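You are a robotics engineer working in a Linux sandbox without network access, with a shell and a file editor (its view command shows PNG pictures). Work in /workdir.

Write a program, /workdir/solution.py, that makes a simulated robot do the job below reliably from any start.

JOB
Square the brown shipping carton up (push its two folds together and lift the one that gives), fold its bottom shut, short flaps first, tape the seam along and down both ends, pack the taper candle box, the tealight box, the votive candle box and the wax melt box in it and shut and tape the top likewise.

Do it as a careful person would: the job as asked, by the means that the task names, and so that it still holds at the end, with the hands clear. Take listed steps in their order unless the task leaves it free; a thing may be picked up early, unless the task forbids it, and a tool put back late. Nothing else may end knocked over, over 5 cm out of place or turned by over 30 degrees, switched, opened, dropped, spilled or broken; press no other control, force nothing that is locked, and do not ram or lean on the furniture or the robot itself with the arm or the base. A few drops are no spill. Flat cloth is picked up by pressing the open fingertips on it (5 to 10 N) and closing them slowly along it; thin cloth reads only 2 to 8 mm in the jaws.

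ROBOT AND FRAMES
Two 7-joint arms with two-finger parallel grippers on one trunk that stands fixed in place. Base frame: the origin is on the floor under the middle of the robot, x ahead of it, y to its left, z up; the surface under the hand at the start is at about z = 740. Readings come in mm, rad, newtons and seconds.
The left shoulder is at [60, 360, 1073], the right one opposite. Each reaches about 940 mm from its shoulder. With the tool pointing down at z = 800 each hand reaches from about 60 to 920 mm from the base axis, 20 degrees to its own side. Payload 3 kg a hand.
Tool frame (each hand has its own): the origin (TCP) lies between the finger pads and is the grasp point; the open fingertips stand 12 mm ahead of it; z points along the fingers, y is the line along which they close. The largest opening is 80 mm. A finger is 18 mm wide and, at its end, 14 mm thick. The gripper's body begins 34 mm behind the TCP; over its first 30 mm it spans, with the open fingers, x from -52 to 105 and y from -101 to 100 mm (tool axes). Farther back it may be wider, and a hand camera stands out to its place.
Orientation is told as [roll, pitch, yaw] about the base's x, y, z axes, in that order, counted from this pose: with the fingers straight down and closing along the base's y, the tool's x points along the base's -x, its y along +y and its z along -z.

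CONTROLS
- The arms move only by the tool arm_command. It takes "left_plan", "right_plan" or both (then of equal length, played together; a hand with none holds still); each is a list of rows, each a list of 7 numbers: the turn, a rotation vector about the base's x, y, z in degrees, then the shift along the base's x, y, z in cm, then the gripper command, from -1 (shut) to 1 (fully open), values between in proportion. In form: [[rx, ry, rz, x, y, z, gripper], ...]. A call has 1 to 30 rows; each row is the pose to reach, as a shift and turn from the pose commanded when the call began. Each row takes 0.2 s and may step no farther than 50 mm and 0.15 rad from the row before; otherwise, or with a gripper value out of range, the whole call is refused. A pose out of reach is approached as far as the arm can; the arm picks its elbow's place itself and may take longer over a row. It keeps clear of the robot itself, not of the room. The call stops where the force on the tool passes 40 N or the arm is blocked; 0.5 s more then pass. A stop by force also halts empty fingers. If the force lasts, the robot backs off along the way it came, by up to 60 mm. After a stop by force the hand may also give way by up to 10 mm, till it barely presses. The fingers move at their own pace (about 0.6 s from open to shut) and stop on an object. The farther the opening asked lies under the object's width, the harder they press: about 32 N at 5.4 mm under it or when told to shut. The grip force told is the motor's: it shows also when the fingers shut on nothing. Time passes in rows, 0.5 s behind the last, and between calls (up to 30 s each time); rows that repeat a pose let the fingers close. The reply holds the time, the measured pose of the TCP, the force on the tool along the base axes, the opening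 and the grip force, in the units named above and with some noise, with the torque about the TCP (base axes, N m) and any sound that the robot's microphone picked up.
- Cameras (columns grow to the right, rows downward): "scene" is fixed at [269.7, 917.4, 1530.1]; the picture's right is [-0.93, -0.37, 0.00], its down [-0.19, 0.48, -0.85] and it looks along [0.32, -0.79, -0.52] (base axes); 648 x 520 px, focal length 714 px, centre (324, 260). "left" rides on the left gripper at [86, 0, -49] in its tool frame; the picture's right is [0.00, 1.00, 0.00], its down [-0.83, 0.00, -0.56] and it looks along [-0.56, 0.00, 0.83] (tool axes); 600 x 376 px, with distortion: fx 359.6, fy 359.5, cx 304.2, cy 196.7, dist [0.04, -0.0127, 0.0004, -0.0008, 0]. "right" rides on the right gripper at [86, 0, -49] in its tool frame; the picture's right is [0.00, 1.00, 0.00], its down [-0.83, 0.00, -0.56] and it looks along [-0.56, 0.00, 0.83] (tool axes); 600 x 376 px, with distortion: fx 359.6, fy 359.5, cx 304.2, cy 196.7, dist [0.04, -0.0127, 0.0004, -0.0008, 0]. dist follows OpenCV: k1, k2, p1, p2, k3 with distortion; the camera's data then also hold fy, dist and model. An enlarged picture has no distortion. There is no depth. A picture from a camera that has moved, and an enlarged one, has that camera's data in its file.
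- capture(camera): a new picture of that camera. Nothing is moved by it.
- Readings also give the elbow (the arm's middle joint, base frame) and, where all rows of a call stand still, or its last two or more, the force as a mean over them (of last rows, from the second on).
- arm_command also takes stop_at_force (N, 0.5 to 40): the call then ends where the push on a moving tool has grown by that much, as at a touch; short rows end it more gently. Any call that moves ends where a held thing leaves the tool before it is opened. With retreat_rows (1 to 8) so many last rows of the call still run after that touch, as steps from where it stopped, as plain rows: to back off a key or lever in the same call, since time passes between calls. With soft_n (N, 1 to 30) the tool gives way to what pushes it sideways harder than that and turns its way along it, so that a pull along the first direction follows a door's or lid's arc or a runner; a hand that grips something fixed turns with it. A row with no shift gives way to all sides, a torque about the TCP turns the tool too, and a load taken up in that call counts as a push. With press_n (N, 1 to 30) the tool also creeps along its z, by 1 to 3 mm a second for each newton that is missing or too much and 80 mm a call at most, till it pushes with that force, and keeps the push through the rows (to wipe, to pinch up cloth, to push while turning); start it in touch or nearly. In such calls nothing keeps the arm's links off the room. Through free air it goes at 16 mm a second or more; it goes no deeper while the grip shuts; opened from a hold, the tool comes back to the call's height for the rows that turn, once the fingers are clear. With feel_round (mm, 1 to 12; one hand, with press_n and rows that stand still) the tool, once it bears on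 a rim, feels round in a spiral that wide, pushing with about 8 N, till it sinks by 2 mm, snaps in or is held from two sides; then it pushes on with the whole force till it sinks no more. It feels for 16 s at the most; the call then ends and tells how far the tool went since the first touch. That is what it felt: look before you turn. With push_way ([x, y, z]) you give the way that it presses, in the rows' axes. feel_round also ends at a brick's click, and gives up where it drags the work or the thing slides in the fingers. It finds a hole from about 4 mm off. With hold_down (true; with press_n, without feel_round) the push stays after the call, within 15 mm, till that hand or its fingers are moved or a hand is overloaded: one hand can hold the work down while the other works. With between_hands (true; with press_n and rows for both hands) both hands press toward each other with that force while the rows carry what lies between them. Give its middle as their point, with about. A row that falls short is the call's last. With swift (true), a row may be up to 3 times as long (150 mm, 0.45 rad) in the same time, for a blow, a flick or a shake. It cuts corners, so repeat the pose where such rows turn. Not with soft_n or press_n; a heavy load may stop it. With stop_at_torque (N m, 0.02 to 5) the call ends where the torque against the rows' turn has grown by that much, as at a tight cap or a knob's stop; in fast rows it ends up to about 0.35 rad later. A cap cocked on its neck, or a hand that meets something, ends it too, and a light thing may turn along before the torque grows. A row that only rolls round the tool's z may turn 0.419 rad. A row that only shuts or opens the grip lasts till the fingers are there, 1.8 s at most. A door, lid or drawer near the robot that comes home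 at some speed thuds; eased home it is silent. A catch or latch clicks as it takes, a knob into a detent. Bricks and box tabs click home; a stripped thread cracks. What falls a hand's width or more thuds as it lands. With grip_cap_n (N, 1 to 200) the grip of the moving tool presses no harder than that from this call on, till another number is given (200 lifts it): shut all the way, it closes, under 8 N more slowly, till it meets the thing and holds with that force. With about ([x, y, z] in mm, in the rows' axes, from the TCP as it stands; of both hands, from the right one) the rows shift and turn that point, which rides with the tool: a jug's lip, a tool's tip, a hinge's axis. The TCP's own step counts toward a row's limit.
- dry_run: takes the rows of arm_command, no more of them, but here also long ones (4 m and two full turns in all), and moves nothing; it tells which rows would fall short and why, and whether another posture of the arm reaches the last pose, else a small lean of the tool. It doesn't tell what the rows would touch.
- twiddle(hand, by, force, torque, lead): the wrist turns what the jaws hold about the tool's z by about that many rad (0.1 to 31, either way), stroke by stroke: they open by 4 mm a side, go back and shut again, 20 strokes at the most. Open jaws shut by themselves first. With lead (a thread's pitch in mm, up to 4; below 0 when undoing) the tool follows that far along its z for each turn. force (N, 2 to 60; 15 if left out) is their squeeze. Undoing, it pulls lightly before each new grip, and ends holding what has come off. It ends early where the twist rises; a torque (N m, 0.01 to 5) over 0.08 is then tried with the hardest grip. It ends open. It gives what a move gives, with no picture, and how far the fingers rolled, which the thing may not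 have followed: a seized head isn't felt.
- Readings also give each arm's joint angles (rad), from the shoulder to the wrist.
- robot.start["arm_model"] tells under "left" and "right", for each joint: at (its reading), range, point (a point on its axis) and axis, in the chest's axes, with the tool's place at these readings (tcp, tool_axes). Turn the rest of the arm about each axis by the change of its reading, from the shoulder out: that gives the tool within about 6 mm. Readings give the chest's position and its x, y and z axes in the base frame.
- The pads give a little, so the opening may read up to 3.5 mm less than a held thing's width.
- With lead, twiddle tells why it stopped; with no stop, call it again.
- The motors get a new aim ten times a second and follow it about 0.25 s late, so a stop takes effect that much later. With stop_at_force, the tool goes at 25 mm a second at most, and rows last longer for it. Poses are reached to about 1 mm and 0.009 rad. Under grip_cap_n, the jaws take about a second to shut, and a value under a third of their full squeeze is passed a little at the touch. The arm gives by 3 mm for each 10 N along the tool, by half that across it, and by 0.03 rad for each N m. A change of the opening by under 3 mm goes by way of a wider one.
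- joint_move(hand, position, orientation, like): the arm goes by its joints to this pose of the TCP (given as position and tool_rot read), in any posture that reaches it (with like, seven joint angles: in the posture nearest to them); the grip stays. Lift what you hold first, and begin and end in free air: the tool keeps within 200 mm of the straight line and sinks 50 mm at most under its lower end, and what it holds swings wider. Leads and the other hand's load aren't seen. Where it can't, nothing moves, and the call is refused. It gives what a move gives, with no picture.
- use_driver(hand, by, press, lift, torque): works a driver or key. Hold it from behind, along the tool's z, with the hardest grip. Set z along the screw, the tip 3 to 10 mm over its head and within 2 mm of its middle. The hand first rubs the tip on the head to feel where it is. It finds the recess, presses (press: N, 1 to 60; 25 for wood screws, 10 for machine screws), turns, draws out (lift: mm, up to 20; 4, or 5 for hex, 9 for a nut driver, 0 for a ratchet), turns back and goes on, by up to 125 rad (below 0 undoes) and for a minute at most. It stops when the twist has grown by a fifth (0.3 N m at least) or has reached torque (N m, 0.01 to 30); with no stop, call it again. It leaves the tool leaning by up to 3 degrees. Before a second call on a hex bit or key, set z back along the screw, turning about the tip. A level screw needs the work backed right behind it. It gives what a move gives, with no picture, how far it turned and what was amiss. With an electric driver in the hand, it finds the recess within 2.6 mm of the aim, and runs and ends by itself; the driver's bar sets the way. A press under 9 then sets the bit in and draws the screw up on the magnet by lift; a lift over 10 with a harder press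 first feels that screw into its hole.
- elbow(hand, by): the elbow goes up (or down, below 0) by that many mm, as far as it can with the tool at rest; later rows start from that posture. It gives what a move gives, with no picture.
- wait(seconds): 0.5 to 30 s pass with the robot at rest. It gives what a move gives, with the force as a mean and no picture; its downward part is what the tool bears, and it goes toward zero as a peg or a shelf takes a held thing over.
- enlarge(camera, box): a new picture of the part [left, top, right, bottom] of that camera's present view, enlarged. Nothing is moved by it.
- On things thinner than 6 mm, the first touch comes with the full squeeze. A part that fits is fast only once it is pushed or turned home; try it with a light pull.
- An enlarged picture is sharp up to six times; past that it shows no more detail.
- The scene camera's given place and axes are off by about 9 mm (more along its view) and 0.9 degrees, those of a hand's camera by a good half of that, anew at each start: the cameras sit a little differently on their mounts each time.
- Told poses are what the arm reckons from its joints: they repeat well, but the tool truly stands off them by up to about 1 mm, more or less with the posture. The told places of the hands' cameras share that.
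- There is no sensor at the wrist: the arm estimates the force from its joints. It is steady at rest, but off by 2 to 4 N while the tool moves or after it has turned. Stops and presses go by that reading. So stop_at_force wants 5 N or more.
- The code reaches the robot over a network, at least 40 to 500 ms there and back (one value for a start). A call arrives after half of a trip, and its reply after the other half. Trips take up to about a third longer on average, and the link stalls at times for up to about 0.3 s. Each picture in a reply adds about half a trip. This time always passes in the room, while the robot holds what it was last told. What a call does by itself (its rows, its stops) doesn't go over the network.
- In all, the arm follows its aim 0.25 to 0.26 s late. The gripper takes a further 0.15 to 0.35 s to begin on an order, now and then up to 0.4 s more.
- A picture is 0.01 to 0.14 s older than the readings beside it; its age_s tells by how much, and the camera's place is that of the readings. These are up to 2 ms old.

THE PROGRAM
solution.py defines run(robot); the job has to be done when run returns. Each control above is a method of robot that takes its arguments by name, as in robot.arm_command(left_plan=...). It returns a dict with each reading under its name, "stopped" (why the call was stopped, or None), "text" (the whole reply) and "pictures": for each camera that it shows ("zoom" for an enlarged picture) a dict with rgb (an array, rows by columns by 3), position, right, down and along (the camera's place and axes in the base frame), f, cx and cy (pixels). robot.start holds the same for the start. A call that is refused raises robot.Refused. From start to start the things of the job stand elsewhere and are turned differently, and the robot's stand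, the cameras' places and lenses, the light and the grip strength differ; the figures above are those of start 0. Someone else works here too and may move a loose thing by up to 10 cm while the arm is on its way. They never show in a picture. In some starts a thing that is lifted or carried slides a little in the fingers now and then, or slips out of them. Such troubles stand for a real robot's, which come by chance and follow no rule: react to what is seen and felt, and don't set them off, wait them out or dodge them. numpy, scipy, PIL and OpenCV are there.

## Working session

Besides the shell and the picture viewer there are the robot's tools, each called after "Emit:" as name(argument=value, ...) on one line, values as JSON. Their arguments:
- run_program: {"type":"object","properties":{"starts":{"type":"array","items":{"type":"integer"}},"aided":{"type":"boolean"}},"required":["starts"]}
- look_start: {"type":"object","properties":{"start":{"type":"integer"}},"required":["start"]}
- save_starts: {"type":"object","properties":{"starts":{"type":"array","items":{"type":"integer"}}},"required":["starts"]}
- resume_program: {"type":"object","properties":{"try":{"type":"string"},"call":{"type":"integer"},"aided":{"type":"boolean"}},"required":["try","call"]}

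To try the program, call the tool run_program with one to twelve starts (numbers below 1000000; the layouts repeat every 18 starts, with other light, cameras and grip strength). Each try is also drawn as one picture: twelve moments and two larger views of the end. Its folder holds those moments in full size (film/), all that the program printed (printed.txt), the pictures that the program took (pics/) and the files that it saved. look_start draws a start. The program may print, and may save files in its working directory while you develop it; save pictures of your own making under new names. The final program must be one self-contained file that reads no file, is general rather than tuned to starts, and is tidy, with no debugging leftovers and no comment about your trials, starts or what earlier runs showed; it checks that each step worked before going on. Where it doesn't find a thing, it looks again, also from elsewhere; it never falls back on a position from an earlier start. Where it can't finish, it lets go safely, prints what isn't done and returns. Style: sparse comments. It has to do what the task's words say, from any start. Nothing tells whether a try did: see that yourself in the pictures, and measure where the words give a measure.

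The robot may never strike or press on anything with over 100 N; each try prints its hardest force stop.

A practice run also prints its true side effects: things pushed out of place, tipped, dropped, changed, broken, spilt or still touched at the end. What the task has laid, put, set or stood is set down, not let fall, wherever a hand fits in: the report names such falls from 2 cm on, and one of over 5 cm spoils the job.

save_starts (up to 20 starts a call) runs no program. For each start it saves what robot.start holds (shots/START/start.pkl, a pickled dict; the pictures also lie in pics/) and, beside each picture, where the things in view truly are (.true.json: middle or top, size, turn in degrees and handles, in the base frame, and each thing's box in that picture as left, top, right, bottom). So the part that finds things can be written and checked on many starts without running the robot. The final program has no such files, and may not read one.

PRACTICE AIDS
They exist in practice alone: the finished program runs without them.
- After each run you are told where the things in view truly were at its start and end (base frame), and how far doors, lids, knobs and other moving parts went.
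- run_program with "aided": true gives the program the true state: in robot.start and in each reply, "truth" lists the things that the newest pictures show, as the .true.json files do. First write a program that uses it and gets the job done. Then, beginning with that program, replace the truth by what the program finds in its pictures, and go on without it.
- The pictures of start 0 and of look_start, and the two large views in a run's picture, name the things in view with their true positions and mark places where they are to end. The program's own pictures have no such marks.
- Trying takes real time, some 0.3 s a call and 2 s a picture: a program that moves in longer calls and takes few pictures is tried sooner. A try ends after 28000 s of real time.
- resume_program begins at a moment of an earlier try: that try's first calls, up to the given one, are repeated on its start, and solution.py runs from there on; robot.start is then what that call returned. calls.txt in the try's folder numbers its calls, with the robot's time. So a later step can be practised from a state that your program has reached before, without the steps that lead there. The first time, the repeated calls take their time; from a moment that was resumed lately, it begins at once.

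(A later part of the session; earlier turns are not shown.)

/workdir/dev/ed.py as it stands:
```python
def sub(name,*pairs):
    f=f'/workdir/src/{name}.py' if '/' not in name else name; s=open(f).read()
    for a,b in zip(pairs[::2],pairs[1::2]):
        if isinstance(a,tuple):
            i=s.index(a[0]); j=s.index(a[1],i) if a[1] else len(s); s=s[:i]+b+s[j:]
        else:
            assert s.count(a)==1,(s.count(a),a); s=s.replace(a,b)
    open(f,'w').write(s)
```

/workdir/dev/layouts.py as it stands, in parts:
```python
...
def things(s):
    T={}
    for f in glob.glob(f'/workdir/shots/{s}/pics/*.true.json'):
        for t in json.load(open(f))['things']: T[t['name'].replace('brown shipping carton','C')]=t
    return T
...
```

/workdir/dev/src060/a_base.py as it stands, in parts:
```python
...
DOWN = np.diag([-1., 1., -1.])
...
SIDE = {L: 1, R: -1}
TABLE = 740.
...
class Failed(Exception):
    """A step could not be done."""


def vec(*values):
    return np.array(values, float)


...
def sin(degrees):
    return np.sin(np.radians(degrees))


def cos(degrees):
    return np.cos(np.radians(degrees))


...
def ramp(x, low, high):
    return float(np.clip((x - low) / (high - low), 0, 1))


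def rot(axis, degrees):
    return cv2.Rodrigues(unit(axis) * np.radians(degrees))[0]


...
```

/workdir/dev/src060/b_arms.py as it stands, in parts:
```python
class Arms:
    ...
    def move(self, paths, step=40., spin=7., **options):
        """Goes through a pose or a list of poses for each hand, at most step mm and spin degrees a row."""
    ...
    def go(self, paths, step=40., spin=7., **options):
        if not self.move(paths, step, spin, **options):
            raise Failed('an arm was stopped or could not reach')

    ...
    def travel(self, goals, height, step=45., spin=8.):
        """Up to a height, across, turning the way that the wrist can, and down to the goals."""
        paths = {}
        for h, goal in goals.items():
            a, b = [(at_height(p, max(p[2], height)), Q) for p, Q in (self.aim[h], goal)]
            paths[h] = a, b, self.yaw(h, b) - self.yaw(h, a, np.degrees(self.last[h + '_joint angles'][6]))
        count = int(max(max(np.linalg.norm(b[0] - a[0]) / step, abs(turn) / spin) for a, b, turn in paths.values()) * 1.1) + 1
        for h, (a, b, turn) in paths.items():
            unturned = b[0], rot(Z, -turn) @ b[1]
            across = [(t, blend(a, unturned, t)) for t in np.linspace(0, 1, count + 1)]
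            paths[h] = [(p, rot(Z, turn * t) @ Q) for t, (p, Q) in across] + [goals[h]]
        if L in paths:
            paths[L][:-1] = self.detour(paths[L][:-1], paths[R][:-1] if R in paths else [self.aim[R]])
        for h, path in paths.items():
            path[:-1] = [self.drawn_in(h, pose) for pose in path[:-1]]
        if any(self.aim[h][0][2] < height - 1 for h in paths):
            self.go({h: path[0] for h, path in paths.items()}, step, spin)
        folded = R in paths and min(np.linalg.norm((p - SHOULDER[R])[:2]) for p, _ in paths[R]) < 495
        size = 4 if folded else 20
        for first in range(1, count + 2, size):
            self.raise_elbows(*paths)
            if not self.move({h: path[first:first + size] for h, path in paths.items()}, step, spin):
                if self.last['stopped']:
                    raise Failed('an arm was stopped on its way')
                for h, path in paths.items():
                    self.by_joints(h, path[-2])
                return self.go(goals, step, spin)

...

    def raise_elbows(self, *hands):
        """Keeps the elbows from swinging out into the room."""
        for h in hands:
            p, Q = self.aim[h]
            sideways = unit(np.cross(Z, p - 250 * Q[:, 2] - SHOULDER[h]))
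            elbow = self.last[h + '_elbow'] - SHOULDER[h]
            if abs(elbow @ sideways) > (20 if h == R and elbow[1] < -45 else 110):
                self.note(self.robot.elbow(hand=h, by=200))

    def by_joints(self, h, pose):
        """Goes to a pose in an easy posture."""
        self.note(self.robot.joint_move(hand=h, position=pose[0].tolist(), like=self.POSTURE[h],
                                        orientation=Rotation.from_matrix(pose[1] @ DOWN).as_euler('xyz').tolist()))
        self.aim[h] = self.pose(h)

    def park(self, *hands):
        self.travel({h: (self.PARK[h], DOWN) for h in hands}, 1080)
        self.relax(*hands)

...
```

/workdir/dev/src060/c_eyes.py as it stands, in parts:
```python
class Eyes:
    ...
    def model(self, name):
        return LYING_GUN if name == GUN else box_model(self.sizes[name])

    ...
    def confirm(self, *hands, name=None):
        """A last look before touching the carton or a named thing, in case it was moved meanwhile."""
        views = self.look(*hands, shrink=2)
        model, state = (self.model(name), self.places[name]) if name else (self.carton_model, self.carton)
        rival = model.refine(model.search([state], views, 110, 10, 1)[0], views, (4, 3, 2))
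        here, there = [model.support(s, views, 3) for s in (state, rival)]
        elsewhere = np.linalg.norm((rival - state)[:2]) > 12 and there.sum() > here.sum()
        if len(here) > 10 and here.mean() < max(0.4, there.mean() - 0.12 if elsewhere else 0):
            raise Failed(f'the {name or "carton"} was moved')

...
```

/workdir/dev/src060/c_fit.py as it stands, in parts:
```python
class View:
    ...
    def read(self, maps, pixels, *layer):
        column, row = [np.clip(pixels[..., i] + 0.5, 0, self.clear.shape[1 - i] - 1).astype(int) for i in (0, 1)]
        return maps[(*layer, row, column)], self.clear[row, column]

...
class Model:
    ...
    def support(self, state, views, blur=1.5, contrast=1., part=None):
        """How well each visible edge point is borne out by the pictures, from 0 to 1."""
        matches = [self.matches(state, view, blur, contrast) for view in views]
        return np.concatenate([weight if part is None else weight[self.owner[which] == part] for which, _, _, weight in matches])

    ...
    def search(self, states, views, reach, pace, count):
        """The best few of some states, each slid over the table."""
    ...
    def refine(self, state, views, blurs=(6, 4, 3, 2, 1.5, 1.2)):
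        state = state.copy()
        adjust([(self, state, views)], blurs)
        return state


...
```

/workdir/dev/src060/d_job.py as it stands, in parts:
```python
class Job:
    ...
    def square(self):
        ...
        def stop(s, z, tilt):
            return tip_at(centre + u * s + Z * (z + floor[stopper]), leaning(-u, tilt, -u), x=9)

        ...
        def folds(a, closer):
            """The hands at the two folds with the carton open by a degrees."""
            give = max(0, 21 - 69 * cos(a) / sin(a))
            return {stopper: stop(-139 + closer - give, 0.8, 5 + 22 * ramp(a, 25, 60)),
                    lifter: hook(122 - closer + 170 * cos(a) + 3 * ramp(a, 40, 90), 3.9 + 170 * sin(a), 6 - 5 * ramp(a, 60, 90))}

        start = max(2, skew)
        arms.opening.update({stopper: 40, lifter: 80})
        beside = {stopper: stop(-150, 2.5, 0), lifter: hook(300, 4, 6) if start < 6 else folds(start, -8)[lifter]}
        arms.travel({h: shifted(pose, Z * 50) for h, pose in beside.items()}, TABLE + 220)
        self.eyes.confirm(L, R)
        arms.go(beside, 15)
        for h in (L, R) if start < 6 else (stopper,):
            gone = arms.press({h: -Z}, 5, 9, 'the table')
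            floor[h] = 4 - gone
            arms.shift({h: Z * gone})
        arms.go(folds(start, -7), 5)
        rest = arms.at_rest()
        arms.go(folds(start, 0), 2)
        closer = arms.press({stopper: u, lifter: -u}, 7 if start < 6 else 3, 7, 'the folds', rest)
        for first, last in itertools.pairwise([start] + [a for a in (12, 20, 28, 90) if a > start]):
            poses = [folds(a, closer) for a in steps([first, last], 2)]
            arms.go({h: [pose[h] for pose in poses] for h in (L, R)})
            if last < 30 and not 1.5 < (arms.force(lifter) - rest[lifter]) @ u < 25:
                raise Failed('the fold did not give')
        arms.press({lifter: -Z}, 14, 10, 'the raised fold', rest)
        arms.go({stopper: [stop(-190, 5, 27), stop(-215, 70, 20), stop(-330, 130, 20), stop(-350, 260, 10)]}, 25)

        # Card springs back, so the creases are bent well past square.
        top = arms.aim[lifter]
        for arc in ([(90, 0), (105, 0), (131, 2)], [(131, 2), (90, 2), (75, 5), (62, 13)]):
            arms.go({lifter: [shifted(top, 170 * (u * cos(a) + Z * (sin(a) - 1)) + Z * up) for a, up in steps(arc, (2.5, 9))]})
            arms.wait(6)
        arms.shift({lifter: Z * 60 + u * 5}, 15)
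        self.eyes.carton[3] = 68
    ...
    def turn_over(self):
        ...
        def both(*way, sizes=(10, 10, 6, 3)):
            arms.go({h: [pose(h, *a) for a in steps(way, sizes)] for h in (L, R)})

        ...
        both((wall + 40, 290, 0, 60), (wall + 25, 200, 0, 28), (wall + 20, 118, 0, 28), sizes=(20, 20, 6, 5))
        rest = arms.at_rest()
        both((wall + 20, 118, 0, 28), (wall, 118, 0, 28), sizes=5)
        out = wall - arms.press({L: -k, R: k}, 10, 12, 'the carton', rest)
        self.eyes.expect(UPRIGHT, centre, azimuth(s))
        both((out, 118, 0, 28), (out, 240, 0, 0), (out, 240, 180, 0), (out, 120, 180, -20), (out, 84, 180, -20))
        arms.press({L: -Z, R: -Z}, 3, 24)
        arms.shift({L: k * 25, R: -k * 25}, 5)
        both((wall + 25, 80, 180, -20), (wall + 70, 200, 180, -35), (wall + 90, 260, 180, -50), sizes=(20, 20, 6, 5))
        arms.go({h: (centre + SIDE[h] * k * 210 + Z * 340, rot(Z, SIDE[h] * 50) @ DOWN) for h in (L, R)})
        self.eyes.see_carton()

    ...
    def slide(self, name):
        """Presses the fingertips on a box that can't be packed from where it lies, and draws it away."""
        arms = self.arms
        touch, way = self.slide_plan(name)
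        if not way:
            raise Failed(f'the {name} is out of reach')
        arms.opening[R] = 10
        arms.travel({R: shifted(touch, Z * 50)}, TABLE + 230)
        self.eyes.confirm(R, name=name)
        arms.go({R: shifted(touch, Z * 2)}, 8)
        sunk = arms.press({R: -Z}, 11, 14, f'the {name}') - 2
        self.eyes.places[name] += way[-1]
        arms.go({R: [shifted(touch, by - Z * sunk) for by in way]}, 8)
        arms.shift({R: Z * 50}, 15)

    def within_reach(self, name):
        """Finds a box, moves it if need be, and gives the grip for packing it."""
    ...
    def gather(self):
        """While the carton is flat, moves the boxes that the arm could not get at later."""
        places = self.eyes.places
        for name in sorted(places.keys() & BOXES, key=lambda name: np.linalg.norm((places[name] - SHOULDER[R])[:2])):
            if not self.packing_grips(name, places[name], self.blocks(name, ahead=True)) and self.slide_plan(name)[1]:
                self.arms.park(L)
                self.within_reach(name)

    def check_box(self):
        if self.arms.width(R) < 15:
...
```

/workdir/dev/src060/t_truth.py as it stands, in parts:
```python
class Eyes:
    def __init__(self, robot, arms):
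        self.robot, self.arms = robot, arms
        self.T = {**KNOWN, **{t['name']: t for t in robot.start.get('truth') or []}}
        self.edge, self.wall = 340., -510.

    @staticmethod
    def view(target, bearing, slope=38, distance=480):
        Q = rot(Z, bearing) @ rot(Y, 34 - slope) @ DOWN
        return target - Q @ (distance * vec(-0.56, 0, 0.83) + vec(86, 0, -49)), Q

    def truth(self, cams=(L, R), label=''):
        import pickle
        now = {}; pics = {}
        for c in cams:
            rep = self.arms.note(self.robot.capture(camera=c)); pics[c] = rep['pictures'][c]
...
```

```bash
cd /workdir && python3 - <<'E'
exec(open('dev/ed.py').read())
sub('b_arms',
"""        if any(self.aim[h][0][2] < height - 1 for h in paths):
            self.go({h: path[0] for h, path in paths.items()}, step, spin)
""",
"""        if any(self.aim[h][0][2] < height - 1 for h in paths):
            self.rise({h: path[0] for h, path in paths.items()}, step, spin)
""",
"""    @staticmethod
    def detour(left, right):""",
"""    def rise(self, goals, step, spin):
        \"\"\"Lifts the hands. An arm that has wound itself up goes on by its joints, if it is above all things.\"\"\"
        if not self.move(goals, step, spin):
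            if self.last['stopped'] or min(self.aim[h][0][2] for h in goals) < TABLE + 220:
                raise Failed('an arm could not be lifted')
            for h, goal in goals.items():
                self.by_joints(h, goal)

    @staticmethod
    def detour(left, right):""",
"""    def raise_elbows(self, *hands):""","""    def raise_elbows(self, *hands, play=110):""",
"else 110):","else play):")
sub('d_job',
"give = max(0, 21 - 69 * cos(a) / sin(a))","give = max(0, 27 - 66 * cos(a) / sin(a))",
"5 + 22 * ramp(a, 25, 60)","5 + 17.5 * ramp(a, 25, 55)",
"[stop(-190, 5, 27), stop(-215, 70, 20),","[stop(-190, 15, 22), stop(-215, 70, 20),",
"""        self.eyes.confirm(L, R)
        both((wall + 40, 290, 0, 60),""","""        arms.raise_elbows(L, play=0)
        self.eyes.confirm(L, R)
        both((wall + 40, 290, 0, 60),""",
"""        both((wall + 25, 80, 180, -20), (wall + 70, 200, 180, -35), (wall + 90, 260, 180, -50), sizes=(20, 20, 6, 5))
        arms.go({h: (centre + SIDE[h] * k * 210 + Z * 340, rot(Z, SIDE[h] * 50) @ DOWN) for h in (L, R)})
""","""        with contextlib.suppress(Failed):
            both((wall + 25, 80, 180, -20), (wall + 70, 200, 180, -35), (wall + 90, 270, 180, -48), sizes=(20, 20, 6, 5))
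        arms.travel({h: (centre + SIDE[h] * k * 210 + Z * 350, rot(Z, SIDE[h] * 50) @ DOWN) for h in (L, R)}, TABLE + 350)
""",
"""                self.arms.park(L)
                self.within_reach(name)
""","""                self.arms.park(L)
                with contextlib.suppress(OutOfReach):
                    self.within_reach(name)
""",
"raise Failed(f'the {name} is out of reach')","raise OutOfReach(f'the {name} is out of reach')")
sub('a_base','''    """A step could not be done."""
''','''    """A step could not be done."""


class OutOfReach(Failed):
    """A box can't be got at as things stand."""
''')
sub('c_eyes',("        rival = model.refine(model.search([state], views, 110","            raise Failed(f'the {name or"),
"""        nearby, rival = [model.refine(s, views, (4, 3, 2)) for s in (state, *model.search([state], views, 110, 10, 1))]
        expected, here, there = [model.support(s, views, 3) for s in (state, nearby, rival)]
        elsewhere = np.linalg.norm((rival - state)[:2]) > 12 and there.sum() > here.sum() > 0 and there.mean() > here.mean() + 0.12
        if len(expected) > 10 and (expected.mean() < 0.4 or elsewhere):
""")
E
cp src/c_eyes.py /tmp/new_eyes.py; python3 dev/tf.py 060 > /tmp/new.txt; cp dev/src060/c_eyes.py src/c_eyes.py; python3 dev/tf.py 060 > /tmp/old.txt;  cp /tmp/new_eyes.py src/c_eyes.py; paste <(cut -d' ' -f1-7 /tmp/new.txt) <(cut -d' ' -f5 /tmp/old.txt) | grep "carto\|taper" | cut -c5- | paste - - 
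```

```text
13 63 carto ...M.MMMMMMMM 62 0.82	...M.MMMMMMMM	13 113 carto ...MMMMM.MMMM 94 0.89	...MMMMMMMMMM
13 148 carto ...MMMMMMMMMM 150 0.83	...MMMMMMMMMM	13 176 carto ...........M. 110 0.94	........MMMM.
13 198 carto ...MMMMMMMMMM 95 0.89	...MMMMMMMMMM	13 211 carto ...MMMMMMMMMM 332 0.81	...MMMMMMMMMM
13 228 carto .....MMMMMMMM 409 0.84	...MMMMMMMMMM	13 268 carto ...MMMMMMMMMM 150 0.79	...MMMMMMMMMM
13 340 carto ...MMMMMMMMMM 314 0.66	...MMMMMMMMMM	13 378 taper ...MMMMMMMM.. 40 0.81	MMMMMMMMMMM.M
14 53 carto ...MMMMMMMM.M 51 0.90	...MMMMMMMM.M	14 97 carto ...MMMMMMMMMM 155 0.82	...MMMMMMMMMM
14 125 carto .........M... 103 0.88	.........M..M	14 149 carto ...MM.MMMMMMM 87 0.88	...MM.MMMMMMM
14 164 carto ...MMMMMMMMMM 331 0.86	...MMMMMMMMMM	14 182 carto ...MM.MMMMMMM 418 0.81	...MMMMMMMMMM
14 225 carto ...MMMMMMMMMM 162 0.81	...MMMMMMMMMM	14 300 carto ...MMMMMMMMMM 326 0.68	...MMMMMMMMMM
14 345 taper ...MMMMMMMMMM 40 0.96	.MMMMMMMMMMMM	14 354 carto .......M.MMMM 234 0.85	...MMMMMMMMMM
14 382 carto ......MMMMMMM 270 0.86	...MMMMMMMMMM	14 408 carto ......M.MMMMM 270 0.85	...MMMMMMMMMM
14 437 carto ......M..MMMM 270 0.88	...MMMMMMMMMM	14 455 carto ...M.MMMMMMMM 76 0.88	...MMMMMMMMMM
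14 469 carto ...MMMMMMMMMM 335 0.79	...MMMMMMMMMM	14 488 carto ...MMMMMMMMMM 384 0.82	...MMMMMMMMMM
14 529 carto ...MMMMMMMMMM 138 0.80	...MMMMMMMMMM	16 52 carto ...M.MMMMMMMM 53 0.89	...MMMMMMMMMM
16 96 carto ...MMMMMMMMMM 159 0.87	...MMMMMMMMMM	16 123 carto ...........M. 109 0.94	.......M...M.
16 146 carto ...MMMMMMMMMM 90 0.89	...MMMMMMMMMM	16 161 carto ...MMMMMMMMMM 329 0.83	...MMMMMMMMMM
16 178 carto ...MMMMMMMMMM 418 0.81	...MMMMMMMMMM	16 219 carto ...MMMMMMMMMM 159 0.81	...MMMMMMMMMM
16 295 carto ...MMMMMMMMMM 378 0.72	...MMMMMMMMMM	16 343 taper ...MMMMMMMMMM 43 0.93	..MMMMMMMMMMM
16 350 carto .......MMMMMM 241 0.84	...MMMMMMMMMM	16 379 carto ......MMMMMMM 277 0.84	...MMMMMMMMMM
16 451 carto .......MMMMMM 275 0.81	...MMMMMMMMMM	16 480 carto ......MMMMMMM 241 0.87	...MMMMMMMMMM
16 498 carto ...MMMMMMMMMM 84 0.85	...MMMMMMMMMM	16 514 carto ...MMMMMMMMMM 354 0.78	...MMMMMMMMMM
16 533 carto ...M.MMMMMMMM 391 0.80	...MMMMMMMMMM	16 574 carto ...MMMMMMMMMM 147 0.81	...MMMMMMMMMM
4 52 carto ...MMM.MMMM.M 56 0.88	...MMM.MMMM.M	4 96 carto ...MMMMMMMMMM 181 0.85	...MMMMMMMMMM
4 121 carto ..........M.. 106 0.94	..........M.M	4 145 carto ....MMMMMMMMM 101 0.80	...MMMMMMMMMM
4 161 carto ...MMMMMMMMMM 329 0.83	...MMMMMMMMMM	4 178 carto ...MMMMMMMMMM 421 0.80	...MMMMMMMMMM
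4 220 carto ...MMMMMMMMMM 163 0.77	...MMMMMMMMMM	4 294 carto ...MMMMMMMMMM 345 0.66	...MMMMMMMMMM
```

```bash
cd /workdir && python3 - <<'E'
exec(open('dev/ed.py').read())
sub('c_eyes',("        nearby, rival = [model","            raise Failed(f'the {name or"),
"""        nearby, rival = [model.refine(s, views, (4, 3, 2)) for s in (state, *model.search([state], views, 110, 10, 1))]
        if np.linalg.norm((nearby - state)[:2]) < 6:
            state = nearby
        here, there = [model.support(s, views, 3) for s in (state, rival)]
        elsewhere = np.linalg.norm((rival - state)[:2]) > 12 and there.sum() > here.sum()
        if len(here) > 10 and here.mean() < max(0.4, there.mean() - 0.12 if elsewhere else 0):
""")
E
python3 dev/tf.py 060 | cut -d' ' -f5 | sort | uniq -c | sort -rn; ./mk fails=3
```

```text
     45 ...MMMMMMMMMM
      6 
      2 m
      2 ...MMM.MMMMMM
      2 ...M.MMMMMMMM
      1 MMMMMMMMMMMMM
      1 ...MMMMMMMM.M
      1 ...MMMMMMMM..
      1 ...MMMMMMM.MM
      1 ...MMMMM.MMMM
      1 ...MM.MMMMMMM
      1 ...M.MM.MMMMM
      1 ...M.M.MMMM.M
      1 ...M..MMMMMMM
      1 .......M...M.
      1 ........MMMM.
      1 .........M..M
      1 ..........M..
```

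Emit:
run_program(starts=[0,1,11,12], aided=true)

```text
start 0: the program ran to its end; ended at 1349 s after 585 calls; force stops 0; side effects: none; picture: runs/061_start0/film.png
truly, at the start (base frame, mm): brown shipping carton middle [544.0, 7.0, 742.0], turned -84.0 degrees; taper candle box middle [551.0, -375.0, 753.0], turned -147.0 degrees; brown shipping carton inside top [499.0, 2.0, 828.0], turned -84.0 degrees; tealight box middle [852.0, -373.0, 757.0], turned -140.0 degrees; votive candle box middle [796.0, -227.0, 761.0], turned 64.0 degrees; wax melt box middle [710.0, -389.0, 754.0], turned -67.0 degrees; brown shipping carton left wall middle [540.0, 42.0, 749.0], turned to 2.0 degrees (shut 90.0, open 0.0); brown shipping carton left top flap middle [630.0, 51.0, 749.0], turned to 0.0 degrees (shut 90.0, open 0.0); brown shipping carton left bottom flap middle [451.0, 33.0, 749.0], turned to 0.0 degrees (shut 90.0, open 0.0); brown shipping carton front top flap middle [637.0, 16.0, 742.0], turned to 0.0 degrees (shut 90.0, open 0.0); brown shipping carton front bottom flap middle [450.0, -2.0, 742.0], turned to 0.0 degrees (shut 90.0, open 0.0); brown shipping carton right bottom flap middle [474.0, -206.0, 745.0], turned to -0.0 degrees (shut 90.0, open 0.0); brown shipping carton back bottom flap middle [467.0, -171.0, 752.0], turned to 0.0 degrees (shut 90.0, open 0.0); brown shipping carton right wall middle [564.0, -197.0, 745.0], turned to 2.0 degrees (shut 90.0, open 0.0); brown shipping carton back wall middle [560.0, -162.0, 752.0], turned to 178.0 degrees (shut 90.0, open 0.0); brown shipping carton back top flap middle [654.0, -153.0, 752.0], turned to 0.0 degrees (shut 90.0, open 0.0)
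truly, at the end (base frame, mm): brown shipping carton middle [504.0, 148.0, 792.0], turned 19.0 degrees; brown shipping carton back top flap middle [550.0, 25.0, 843.0], turned to 90.3 degrees (shut 90.0, open 0.0); brown shipping carton back wall middle [564.0, -15.0, 792.0], turned to 90.8 degrees (shut 90.0, open 0.0); brown shipping carton left top flap middle [460.0, 41.0, 839.0], turned to 90.0 degrees (shut 90.0, open 0.0); brown shipping carton front top flap middle [519.0, 107.0, 843.0], turned to 90.2 degrees (shut 90.0, open 0.0)
truly, parts that move: brown shipping carton left wall turns from 90 (shut) to 0 (open) degrees: 2 at the start, 2 to 133.9 on the way, 89.2 at the end; brown shipping carton left top flap turns from 90 (shut) to 0 (open) degrees: 0 at the start, 0 to 103.5 on the way, 90 at the end; brown shipping carton left bottom flap turns from 90 (shut) to 0 (open) degrees: 0 at the start, 0 to 119.7 on the way, 89.7 at the end; brown shipping carton front top flap turns from 90 (shut) to 0 (open) degrees: 0 at the start, -0.5 to 90.3 on the way, 90.2 at the end; brown shipping carton front bottom flap turns from 90 (shut) to 0 (open) degrees: 0 at the start, -1.5 to 90.3 on the way, 90 at the end; brown shipping carton right bottom flap turns from 90 (shut) to 0 (open) degrees: -0 at the start, -0 to 120.3 on the way, 89.7 at the end; brown shipping carton back bottom flap turns from 90 (shut) to 0 (open) degrees: 0 at the start, -2.8 to 90.3 on the way, 90 at the end; brown shipping carton right wall turns from 90 (shut) to 0 (open) degrees: 2 at the start, 2 to 90 on the way, 89.2 at the end

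start 1: the program ran to its end; ended at 1465 s after 651 calls; force stops 0; side effects: none; picture: runs/061_start1/film.png
truly, at the start (base frame, mm): brown shipping carton middle [396.0, 19.0, 742.0], turned -81.0 degrees; taper candle box middle [392.0, -411.0, 753.0], turned -147.0 degrees; brown shipping carton inside top [352.0, 12.0, 828.0], turned -81.0 degrees; tealight box middle [688.0, -181.0, 757.0], turned -116.0 degrees; votive candle box middle [737.0, -352.0, 761.0], turned 109.0 degrees; wax melt box middle [526.0, -518.0, 754.0], turned 88.0 degrees; brown shipping carton left top flap middle [480.0, 67.0, 749.0], turned to 0.0 degrees (shut 90.0, open 0.0); brown shipping carton front top flap middle [489.0, 33.0, 742.0], turned to 0.0 degrees (shut 90.0, open 0.0); brown shipping carton left wall middle [391.0, 54.0, 749.0], turned to 2.0 degrees (shut 90.0, open 0.0); brown shipping carton left bottom flap middle [302.0, 40.0, 749.0], turned to 0.0 degrees (shut 90.0, open 0.0); brown shipping carton front bottom flap middle [304.0, 5.0, 742.0], turned to 0.0 degrees (shut 90.0, open 0.0); brown shipping carton back top flap middle [515.0, -135.0, 752.0], turned to 0.0 degrees (shut 90.0, open 0.0); red tape gun middle [684.0, 223.0, 769.0], turned -84.0 degrees; brown shipping carton back wall middle [422.0, -149.0, 752.0], turned to 178.0 degrees (shut 90.0, open 0.0); brown shipping carton right top flap middle [516.0, -170.0, 745.0], turned to -0.0 degrees (shut 90.0, open 0.0); brown shipping carton right wall middle [427.0, -184.0, 745.0], turned to 2.0 degrees (shut 90.0, open 0.0)
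truly, at the end (base frame, mm): brown shipping carton middle [444.0, 79.0, 792.0], turned 15.0 degrees; brown shipping carton back top flap middle [480.0, -46.0, 843.0], turned to 90.3 degrees (shut 90.0, open 0.0); brown shipping carton back wall middle [492.0, -88.0, 792.0], turned to 90.8 degrees (shut 90.0, open 0.0); brown shipping carton right top flap middle [544.0, 15.0, 839.0], turned to 90.0 degrees (shut 90.0, open 0.0); brown shipping carton front top flap middle [456.0, 37.0, 843.0], turned to 90.2 degrees (shut 90.0, open 0.0); brown shipping carton right wall middle [586.0, 27.0, 792.0], turned to 89.2 degrees (shut 90.0, open 0.0)
truly, parts that move: brown shipping carton left top flap turns from 90 (shut) to 0 (open) degrees: 0 at the start, 0 to 103.9 on the way, 90 at the end; brown shipping carton front top flap turns from 90 (shut) to 0 (open) degrees: 0 at the start, -0.1 to 90.3 on the way, 90.2 at the end; brown shipping carton left wall turns from 90 (shut) to 0 (open) degrees: 2 at the start, 2 to 133.6 on the way, 89.2 at the end; brown shipping carton left bottom flap turns from 90 (shut) to 0 (open) degrees: 0 at the start, 0 to 120.8 on the way, 89.7 at the end; brown shipping carton front bottom flap turns from 90 (shut) to 0 (open) degrees: 0 at the start, -1.5 to 90.3 on the way, 90 at the end; brown shipping carton back top flap turns from 90 (shut) to 0 (open) degrees: 0 at the start, -1.8 to 90.3 on the way, 90.3 at the end; brown shipping carton back wall turns from 90 (shut) to 0 (open) degrees: 178 at the start, 46.4 to 178 on the way, 90.8 at the end; brown shipping carton right top flap turns from 90 (shut) to 0 (open) degrees: -0 at the start, -0 to 110.1 on the way, 90 at the end
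Packing the votive candle box: the votive candle box was moved.

start 11: the program ran to its end; ended at 1408 s after 679 calls; force stops 0; side effects: none; picture: runs/061_start11/film.png
truly, at the start (base frame, mm): brown shipping carton middle [621.0, 10.0, 742.0], turned -77.0 degrees; taper candle box middle [574.0, -413.0, 753.0], turned -168.0 degrees; brown shipping carton inside top [578.0, -1.0, 828.0], turned -77.0 degrees; tealight box middle [901.0, -147.0, 757.0], turned 48.0 degrees; votive candle box middle [819.0, -364.0, 761.0], turned 9.0 degrees; wax melt box middle [744.0, -523.0, 754.0], turned -63.0 degrees; brown shipping carton left wall middle [613.0, 44.0, 749.0], turned to 2.0 degrees (shut 90.0, open 0.0); brown shipping carton left top flap middle [700.0, 65.0, 749.0], turned to 0.0 degrees (shut 90.0, open 0.0); brown shipping carton left bottom flap middle [525.0, 23.0, 749.0], turned to 0.0 degrees (shut 90.0, open 0.0); brown shipping carton front top flap middle [712.0, 32.0, 742.0], turned to 0.0 degrees (shut 90.0, open 0.0); brown shipping carton front bottom flap middle [530.0, -12.0, 742.0], turned to 0.0 degrees (shut 90.0, open 0.0); brown shipping carton right bottom flap middle [581.0, -211.0, 745.0], turned to -0.0 degrees (shut 90.0, open 0.0); red tape gun middle [871.0, 165.0, 769.0], turned -63.0 degrees; brown shipping carton back bottom flap middle [569.0, -177.0, 752.0], turned to 0.0 degrees (shut 90.0, open 0.0); brown shipping carton back wall middle [661.0, -155.0, 752.0], turned to 178.0 degrees (shut 90.0, open 0.0); brown shipping carton back top flap middle [752.0, -134.0, 752.0], turned to 0.0 degrees (shut 90.0, open 0.0)
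truly, at the end (base frame, mm): brown shipping carton middle [504.0, 142.0, 792.0], turned 21.0 degrees; brown shipping carton back top flap middle [552.0, 20.0, 843.0], turned to 90.3 degrees (shut 90.0, open 0.0); brown shipping carton back wall middle [568.0, -20.0, 792.0], turned to 90.8 degrees (shut 90.0, open 0.0); brown shipping carton left top flap middle [462.0, 33.0, 839.0], turned to 90.0 degrees (shut 90.0, open 0.0); brown shipping carton front top flap middle [519.0, 101.0, 843.0], turned to 90.2 degrees (shut 90.0, open 0.0); brown shipping carton left wall middle [422.0, 17.0, 792.0], turned to 89.2 degrees (shut 90.0, open 0.0)
truly, parts that move: brown shipping carton left wall turns from 90 (shut) to 0 (open) degrees: 2 at the start, 2 to 134.2 on the way, 89.2 at the end; brown shipping carton left top flap turns from 90 (shut) to 0 (open) degrees: 0 at the start, 0 to 103.5 on the way, 90 at the end; brown shipping carton left bottom flap turns from 90 (shut) to 0 (open) degrees: 0 at the start, 0 to 120.4 on the way, 89.7 at the end; brown shipping carton front top flap turns from 90 (shut) to 0 (open) degrees: 0 at the start, 0 to 90.3 on the way, 90.2 at the end; brown shipping carton front bottom flap turns from 90 (shut) to 0 (open) degrees: 0 at the start, -1.5 to 90.3 on the way, 90 at the end; brown shipping carton right bottom flap turns from 90 (shut) to 0 (open) degrees: -0 at the start, -0 to 120.1 on the way, 89.7 at the end; brown shipping carton back bottom flap turns from 90 (shut) to 0 (open) degrees: 0 at the start, -2.7 to 90.3 on the way, 90 at the end; brown shipping carton back wall turns from 90 (shut) to 0 (open) degrees: 178 at the start, 45.8 to 178 on the way, 90.8 at the end
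Packing the taper candle box: the box met something on its way down.
Packing the wax melt box: the wax melt box was moved.

start 12: the program ran to its end; ended at 1138 s after 617 calls; force stops 0; side effects: none; picture: runs/061_start12/film.png
truly, at the start (base frame, mm): taper candle box middle [591.0, -30.0, 753.0], turned 26.0 degrees; brown shipping carton inside top [554.0, 181.0, 829.0], turned 89.0 degrees; tealight box middle [769.0, -303.0, 757.0], turned -178.0 degrees; votive candle box middle [535.0, -224.0, 761.0], turned 67.0 degrees; wax melt box middle [824.0, -206.0, 754.0], turned -116.0 degrees; brown shipping carton back bottom flap middle [606.0, 350.0, 752.0], turned to 0.0 degrees (shut 90.0, open 0.0); brown shipping carton back wall middle [512.0, 352.0, 752.0], turned to 178.0 degrees (shut 90.0, open 0.0); brown shipping carton back top flap middle [419.0, 353.0, 752.0], turned to 0.0 degrees (shut 90.0, open 0.0); red tape gun middle [754.0, 271.0, 769.0], turned -80.0 degrees; brown shipping carton front bottom flap middle [604.0, 180.0, 742.0], turned to -0.0 degrees (shut 90.0, open 0.0); brown shipping carton left bottom flap middle [599.0, 145.0, 749.0], turned to 0.0 degrees (shut 90.0, open 0.0); brown shipping carton left wall middle [509.0, 147.0, 749.0], turned to 2.0 degrees (shut 90.0, open 0.0); brown shipping carton front top flap middle [416.0, 183.0, 742.0], turned to -0.0 degrees (shut 90.0, open 0.0); brown shipping carton left top flap middle [419.0, 148.0, 749.0], turned to 0.0 degrees (shut 90.0, open 0.0)
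truly, at the end (base frame, mm): brown shipping carton middle [474.0, 111.0, 792.0], turned 23.0 degrees; brown shipping carton back top flap middle [526.0, -8.0, 843.0], turned to 90.3 degrees (shut 90.0, open 0.0); brown shipping carton back wall middle [542.0, -48.0, 793.0], turned to 90.7 degrees (shut 90.0, open 0.0); brown shipping carton left top flap middle [435.0, 2.0, 839.0], turned to 90.0 degrees (shut 90.0, open 0.0); brown shipping carton left wall middle [395.0, -16.0, 793.0], turned to 89.3 degrees (shut 90.0, open 0.0); brown shipping carton right top flap middle [581.0, 61.0, 839.0], turned to 90.0 degrees (shut 90.0, open 0.0); brown shipping carton front top flap middle [490.0, 71.0, 843.0], turned to 90.2 degrees (shut 90.0, open 0.0)
truly, parts that move: brown shipping carton back bottom flap turns from 90 (shut) to 0 (open) degrees: 0 at the start, -2.7 to 90.3 on the way, 89.8 at the end; brown shipping carton back wall turns from 90 (shut) to 0 (open) degrees: 178 at the start, 46.7 to 178 on the way, 90.7 at the end; brown shipping carton back top flap turns from 90 (shut) to 0 (open) degrees: 0 at the start, -1.5 to 90.3 on the way, 90.3 at the end; brown shipping carton front bottom flap turns from 90 (shut) to 0 (open) degrees: -0 at the start, -1.5 to 90.3 on the way, 89.8 at the end; brown shipping carton left bottom flap turns from 90 (shut) to 0 (open) degrees: 0 at the start, 0 to 119.7 on the way, 89.7 at the end; brown shipping carton left wall turns from 90 (shut) to 0 (open) degrees: 2 at the start, 2 to 133.3 on the way, 89.3 at the end; brown shipping carton front top flap turns from 90 (shut) to 0 (open) degrees: -0 at the start, -0.6 to 90.3 on the way, 90.2 at the end; brown shipping carton left top flap turns from 90 (shut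) to 0 (open) degrees: 0 at the start, 0 to 103.9 on the way, 90 at the end
Folding and taping the bottom: an arm was stopped or could not reach.
```

```bash
cd /workdir; rm -rf dev/src061; cp -r src dev/src061; cat > c <<'E'
#!/bin/bash
SKIP=' press \| C \[\|held_gun\|grip [0-9]\|== fold\|heard: rip[, rip]*$\|tape_cover #*$\| found \|== find\| survey ' /workdir/d "$@"
E
chmod +x c; ./c 061
```

```text
-- 061_start0
19 == bringing the boxes within reach t 29
19 == squaring the carton t 29
68 == standing it bottom up t 157
188 == tape t 433
242 !! heard: snap
266 == taped t 620
278 == turning it over t 644
327 == packing the taper candle box t 742
350 set_down [-1 0.1 -3.9]
355 == packing the tealight box t 804
378 set_down [-0.5 -0.3 1 ]
382 == packing the votive candle box t 866
404 set_down [-0.1 -0.3 -0.4]
409 == packing the wax melt box t 927
431 set_down [-0.5 -0.2 -0.1]
485 == tape t 1116
540 !! heard: snap
566 == taped t 1313
579 == taking the hands away t 1338
-- 061_start1
19 == bringing the boxes within reach t 31
19 == squaring the carton t 31
74 == standing it bottom up t 170
184 == tape t 421
239 !! heard: snap
265 == taped t 612
277 == turning it over t 637
332 == packing the taper candle box t 741
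359 set_down [0 -0.4 -3.3]
364 == packing the tealight box t 811
388 set_down [-0.6 -0.6 0.6]
392 == packing the votive candle box t 876
406 FAILED Failed('the votive candle box was moved') ['pack:1441', 'confirm:861']
415 == packing the votive candle box t 924
442 set_down [-0.7 0.2 0 ]
447 == packing the wax melt box t 995
487 set_down [0.3 0.5 0.2]
553 == tape t 1236
607 !! heard: rip, rip, rip, snap, rip
608 !! heard: snap
633 == taped t 1428
645 == taking the hands away t 1453
-- 061_start11
19 == bringing the boxes within reach t 25
24 == slide t 60
46 == squaring the carton t 105
95 == standing it bottom up t 207
212 == tape t 456
266 !! heard: snap
291 == taped t 626
302 == turning it over t 647
350 == packing the taper candle box t 733
369 FAILED Failed('the box met something on its way down') ['pack:1451', 'set_down:1420']
373 set_down [-0.8 0.9 2.7]
380 == packing the taper candle box t 790
416 set_down [0.7 0.4 -3.9]
421 == packing the tealight box t 865
443 set_down [0.6 0.4 0.4]
447 == packing the votive candle box t 918
470 set_down [-0.9 0.7 0.4]
475 == packing the wax melt box t 976
491 FAILED Failed('the wax melt box was moved') ['pack:1441', 'confirm:861']
497 == packing the wax melt box t 1015
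525 set_down [-0.5 -1 0.4]
579 == tape t 1200
634 !! heard: snap
660 == taped t 1376
673 == taking the hands away t 1398
-- 061_start12
17 == bringing the boxes within reach t 20
22 == slide t 54
37 == squaring the carton t 82
88 == standing it bottom up t 171
182 == tape t 348
202 !! stopped in row 8 (left hand): the held thing left the tool; the commanded pose is now the measured one
202 FAILED Failed('an arm was stopped or could not reach') ['shut:1084', 'tape:1220']
219 == tape t 397
275 !! heard: snap
301 == taped t 556
313 == turning it over t 576
359 == packing the taper candle box t 650
376 set_down [0.2 -0.2 -4.2]
381 == packing the tealight box t 695
404 set_down [0.7 0.2 1.6]
408 == packing the votive candle box t 745
435 set_down [0 -0.7 2.4]
440 == packing the wax melt box t 797
462 set_down [-1.4 -0.3 2.3]
518 == tape t 953
573 !! heard: snap
599 == taped t 1111
611 == taking the hands away t 1130
```

```bash
cd /workdir && awk '$1>=186 && $1<=245' runs/061_start12/dbg.txt | cut -c1-200; ./lg 061 12 194 219 l | cut -c1-160; awk '$1>=196 && $1<=212 && $2=="l" {print $1,$NF}' runs/061_start12/log.txt | tr '\n' ';'; echo; ./lg 061 11 358 374 r | cut -c1-160;  awk '$1>=345 && $1<=420' runs/061_start11/dbg.txt | cut -c1-200; ./lg 061 11 410 417 r | cut -c1-160; ls runs/061_start12/look_{19,20,21}*
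```

```text
191 found tape gun [770.9 236.9 -79.8] [1.1 0.2] 0.2
196 grip 21.8 39.8
198 held_gun [-1.1  0.3  0.  -0.5  0.8 -0.6]
201 held_gun [-1.8  0.4  0.  -0.5  0.6 -0.5]
202 !! stopped in row 8 (left hand): the held thing left the tool; the commanded pose is now the measured one
202 FAILED Failed('an arm was stopped or could not reach') ['shut:1084', 'tape:1220']
210 == folding and taping the bottom t 388
219 C [500.  34.  21.  89.  44.  86.  36.  87.] 0.74 err [ 1.4 -0.8  0.2 -0. ]
219 == tape t 397
228 found tape gun [753.9 257.1 -66.5] [ 1.3 -0.6] 1.5
233 grip 21.8 40.2
235 held_gun [-3.2  0.3  0.  -0.8  0.8 -0.6]
238 held_gun [-3.3  0.3  0.  -0.9  0.8 -0.5]
242 held_gun [-2.7  0.9  0.  -0.3  0.5 -0.5]
195 l [732 306 770] [-0 0.48 1.75] [4.2 -1.2 -5] [0.05 0.82 -0.04 1.68 0.81 0.72 1.12] [347 349 1229] 40.0
196 l [732 306 769] [-0 0.48 1.74] [3.7 -0.5 -4.5] [0.05 0.82 -0.04 1.68 0.81 0.72 1.12] [347 349 1229] 21.8
199 l [732 306 799] [0 0.48 1.75] [5.2 -0.4 -10.1] [0.06 0.75 -0.06 1.71 0.8 0.75 1.15] [336 349 1247] 21.8
202 l [733 306 997] [0 0.48 1.75] [5.6 -2 -3.3] [0.09 0.43 -0.13 1.72 0.64 1.02 1.38] [266 352 1326] 0.0
203 l [732 305 1020] [0 0.48 1.75] [4.8 -1.6 -5.9] [0.09 0.4 -0.13 1.7 0.62 1.06 1.41] [259 353 1332] 0.0
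206 l [729 319 1090] [0 0.48 1.75] [4.3 -3.1 -4.7] [0.07 0.34 -0.15 1.62 0.57 1.2 1.47] [241 359 1345] 40.0
207 l [657 357 1092] [0 0.34 1.25] [6.8 -0.8 -3] [0.04 0.22 -0.15 1.72 0.35 1.36 1.04] [208 366 1364] 40.0
208 l [586 393 1095] [0 0.2 0.75] [6.7 -1.3 -2.6] [0.04 0.02 -0.15 1.96 0.13 1.33 0.61] [147 369 1388] 40.0
209 l [515 431 1098] [0 0.06 0.24] [7 -1 -0.5] [0.03 -0.25 -0.18 2.26 -0.04 1.19 0.12] [61 374 1399] 40.0
210 l [480 449 1100] [0 -0 -0] [7.2 -1.3 -0.1] [0.03 -0.4 -0.22 2.4 -0.09 1.13 -0.13] [13 379 1396] 40.0
211 l [449 389 1125] [0 -0.02 -0.12] [7.9 -0.6 -0.5] [0.09 -0.54 -0.14 2.46 -0.08 1.2 -0.13] [-32 379 1386] 40.0
212 l [419 330 1150] [0 -0.03 -0.24] [6.9 -0.6 -0.9] [0.16 -0.65 -0.06 2.48 -0.04 1.28 -0.12] [-64 385 1374] 40.0
213 l [390 270 1174] [0 -0.04 -0.37] [6 -0.7 2] [0.24 -0.72 0.02 2.48 0.02 1.35 -0.12] [-84 394 1364] 40.0
214 l [360 211 1198] [0 -0.06 -0.49] [8.7 -0.7 -0.3] [0.32 -0.76 0.1 2.44 0.07 1.4 -0.1] [-93 402 1358] 40.0
215 l [329 152 1223] [0 -0.07 -0.61] [7.3 -1.3 -0.5] [0.4 -0.75 0.18 2.36 0.13 1.45 -0.09] [-89 407 1360] 40.0
196 21.8;197 21.8;199 21.8;200 21.8;202 0.0;203 0.0;204 0.0;205 40.0;206 40.0;207 40.0;208 40.0;209 40.0;210 40.0;211 40.0;212 40.0;
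358 r [560 -427 976] [-0 0.1 0.32] [2.5 -1.1 -0.7] [-0.29 0.04 0.17 2.26 -0.06 0.93 -0.4] [154 -373 1385] 65.9
359 r [575 -412 817] [0 0.12 0.21] [2.3 1.1 -0.7] [-0.24 0.41 0.14 2.24 -0.16 0.61 -0.18] [257 -396 1331] 65.9
362 r [576 -413 757] [0 0.12 0.21] [0.1 -1 1.1] [-0.22 0.56 0.1 2.21 -0.19 0.5 -0.16] [293 -402 1298] 65.9
363 r [576 -412 757] [0 0.12 0.21] [1.5 -1.1 0.2] [-0.21 0.56 0.1 2.21 -0.19 0.51 -0.16] [293 -402 1298] 46.8
364 r [576 -412 771] [0 0.12 0.21] [1.2 -0.9 -2.6] [-0.22 0.52 0.11 2.22 -0.19 0.53 -0.16] [285 -400 1307] 46.8
365 r [576 -412 1000] [0 0.12 0.21] [1.5 -0.6 -2.8] [-0.25 0.06 0.16 2.17 -0.05 1.03 -0.27] [159 -372 1384] 46.8
366 r [553 68 984] [-0.01 0.12 1.18] [0.3 -1.6 -0.3] [0.32 0.51 0.5 1.63 -0.31 1.18 -0.27] [254 -255 1314] 46.8
367 r [553 68 985] [-0.01 0.12 1.18] [0.6 -1.6 -0.6] [0.32 0.51 0.5 1.63 -0.31 1.18 -0.27] [254 -255 1314] 46.8
369 r [553 67 943] [-0 0.13 1.17] [-0.1 -0.4 -0.9] [0.33 0.56 0.48 1.66 -0.34 1.12 -0.25] [265 -250 1302] 46.8
370 r [553 67 1020] [-0 0.12 1.18] [-1.2 0.8 -1.5] [0.32 0.47 0.5 1.58 -0.29 1.26 -0.29] [245 -257 1321] 46.8
371 r [574 -413 818] [0 0.12 0.21] [-0.1 0.2 -1.5] [-0.18 0.4 0.08 2.25 -0.11 0.61 -0.22] [256 -389 1332] 46.8
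372 r [575 -413 760] [0 0.12 0.21] [-0.3 0.1 0.2] [-0.19 0.55 0.08 2.22 -0.16 0.5 -0.19] [291 -397 1301] 46.8
373 r [574 -412 760] [0 0.12 0.21] [1.5 -0.5 1.1] [-0.19 0.55 0.08 2.22 -0.16 0.5 -0.19] [291 -397 1301] 56.9
374 r [574 -413 820] [0 0.12 0.21] [0.4 0.1 -0.2] [-0.2 0.39 0.1 2.25 -0.13 0.61 -0.21] [255 -392 1333] 56.9
350 C [526.  62.  21.  91.   1.  -0.   0.   0.] 0.75 err [-0.3 -0.6  0.2  0.1]
350 == packing the taper candle box t 733
357 found taper candle box [ 575.3 -413.1 -167.9] [ 1.3 -0.1] 0.1
363 grip 46.8 37.1
369 FAILED Failed('the box met something on its way down') ['pack:1451', 'set_down:1420']
373 set_down [-0.8  0.9  2.7]
380 == packing the taper candle box t 790
389 C [526.  62.  21.  91.   1.   0.   0.  -0.] 0.75 err [-0.4 -0.3  0.2  0.1]
402 found taper candle box [ 573.9 -413.3 -167.7] [0.9 0.7] 0.3
408 grip 46.8 36.9
416 set_down [ 0.7  0.4 -3.9]
410 r [574 -413 1000] [0 0.12 0.22] [0.7 -0.7 -1.7] [0.05 0.05 -0.14 2.17 -0.04 1.03 -0.29] [159 -367 1384] 46.8
411 r [552 68 985] [0 0.12 1.18] [-1.2 -0.3 -0.8] [0.5 0.47 0.27 1.63 -0.19 1.17 -0.35] [237 -237 1318] 46.8
414 r [552 68 837] [0 0.12 1.18] [-0.1 0.4 -0.3] [0.53 0.68 0.23 1.7 -0.26 0.9 -0.3] [277 -212 1267] 46.8
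415 r [553 67 768] [0 0.12 1.18] [0.5 0 0.4] [0.55 0.82 0.2 1.66 -0.29 0.8 -0.28] [296 -198 1230] 46.8
417 r [552 67 968] [0 0.12 1.18] [-0.7 0 -2.3] [0.5 0.49 0.27 1.65 -0.2 1.14 -0.34] [241 -236 1315] 56.9
runs/061_start12/look_191_find.pkl
runs/061_start12/look_194_confirm.pkl
runs/061_start12/look_198_held_gun.pkl
runs/061_start12/look_201_held_gun.pkl
runs/061_start12/look_219_see_carton.pkl
```

```bash
cd /workdir && cat dev/pk.py; python3 dev/pk.py 4 0.6 $(for s in 0 1 11 12; do ls runs/061_start$s/look_*taped.pkl; done)
```

```text
import pickle,sys,cv2,numpy as np
def ld(f): return pickle.load(open(f,'rb'))
def grid(ims,cols,scale=1,f='/workdir/v/m.png'):
    h=max(i.shape[0] for i in ims); w=max(i.shape[1] for i in ims)
    W=np.zeros((h*-(-len(ims)//cols),w*cols,3),np.uint8)
    for j,i in enumerate(ims):
        if i.ndim==2: i=np.dstack([i]*3)
        W[j//cols*h:j//cols*h+i.shape[0],j%cols*w:j%cols*w+i.shape[1]]=i
    if scale!=1: W=cv2.resize(W,None,fx=scale,fy=scale,interpolation=cv2.INTER_AREA if scale<1 else cv2.INTER_CUBIC)
    cv2.imwrite(f,W[:,:,::-1])
if __name__=='__main__':
    grid([p['rgb'] for f in sys.argv[3:] for p in ld(f)['pics'].values()],int(sys.argv[1]),float(sys.argv[2]))
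```

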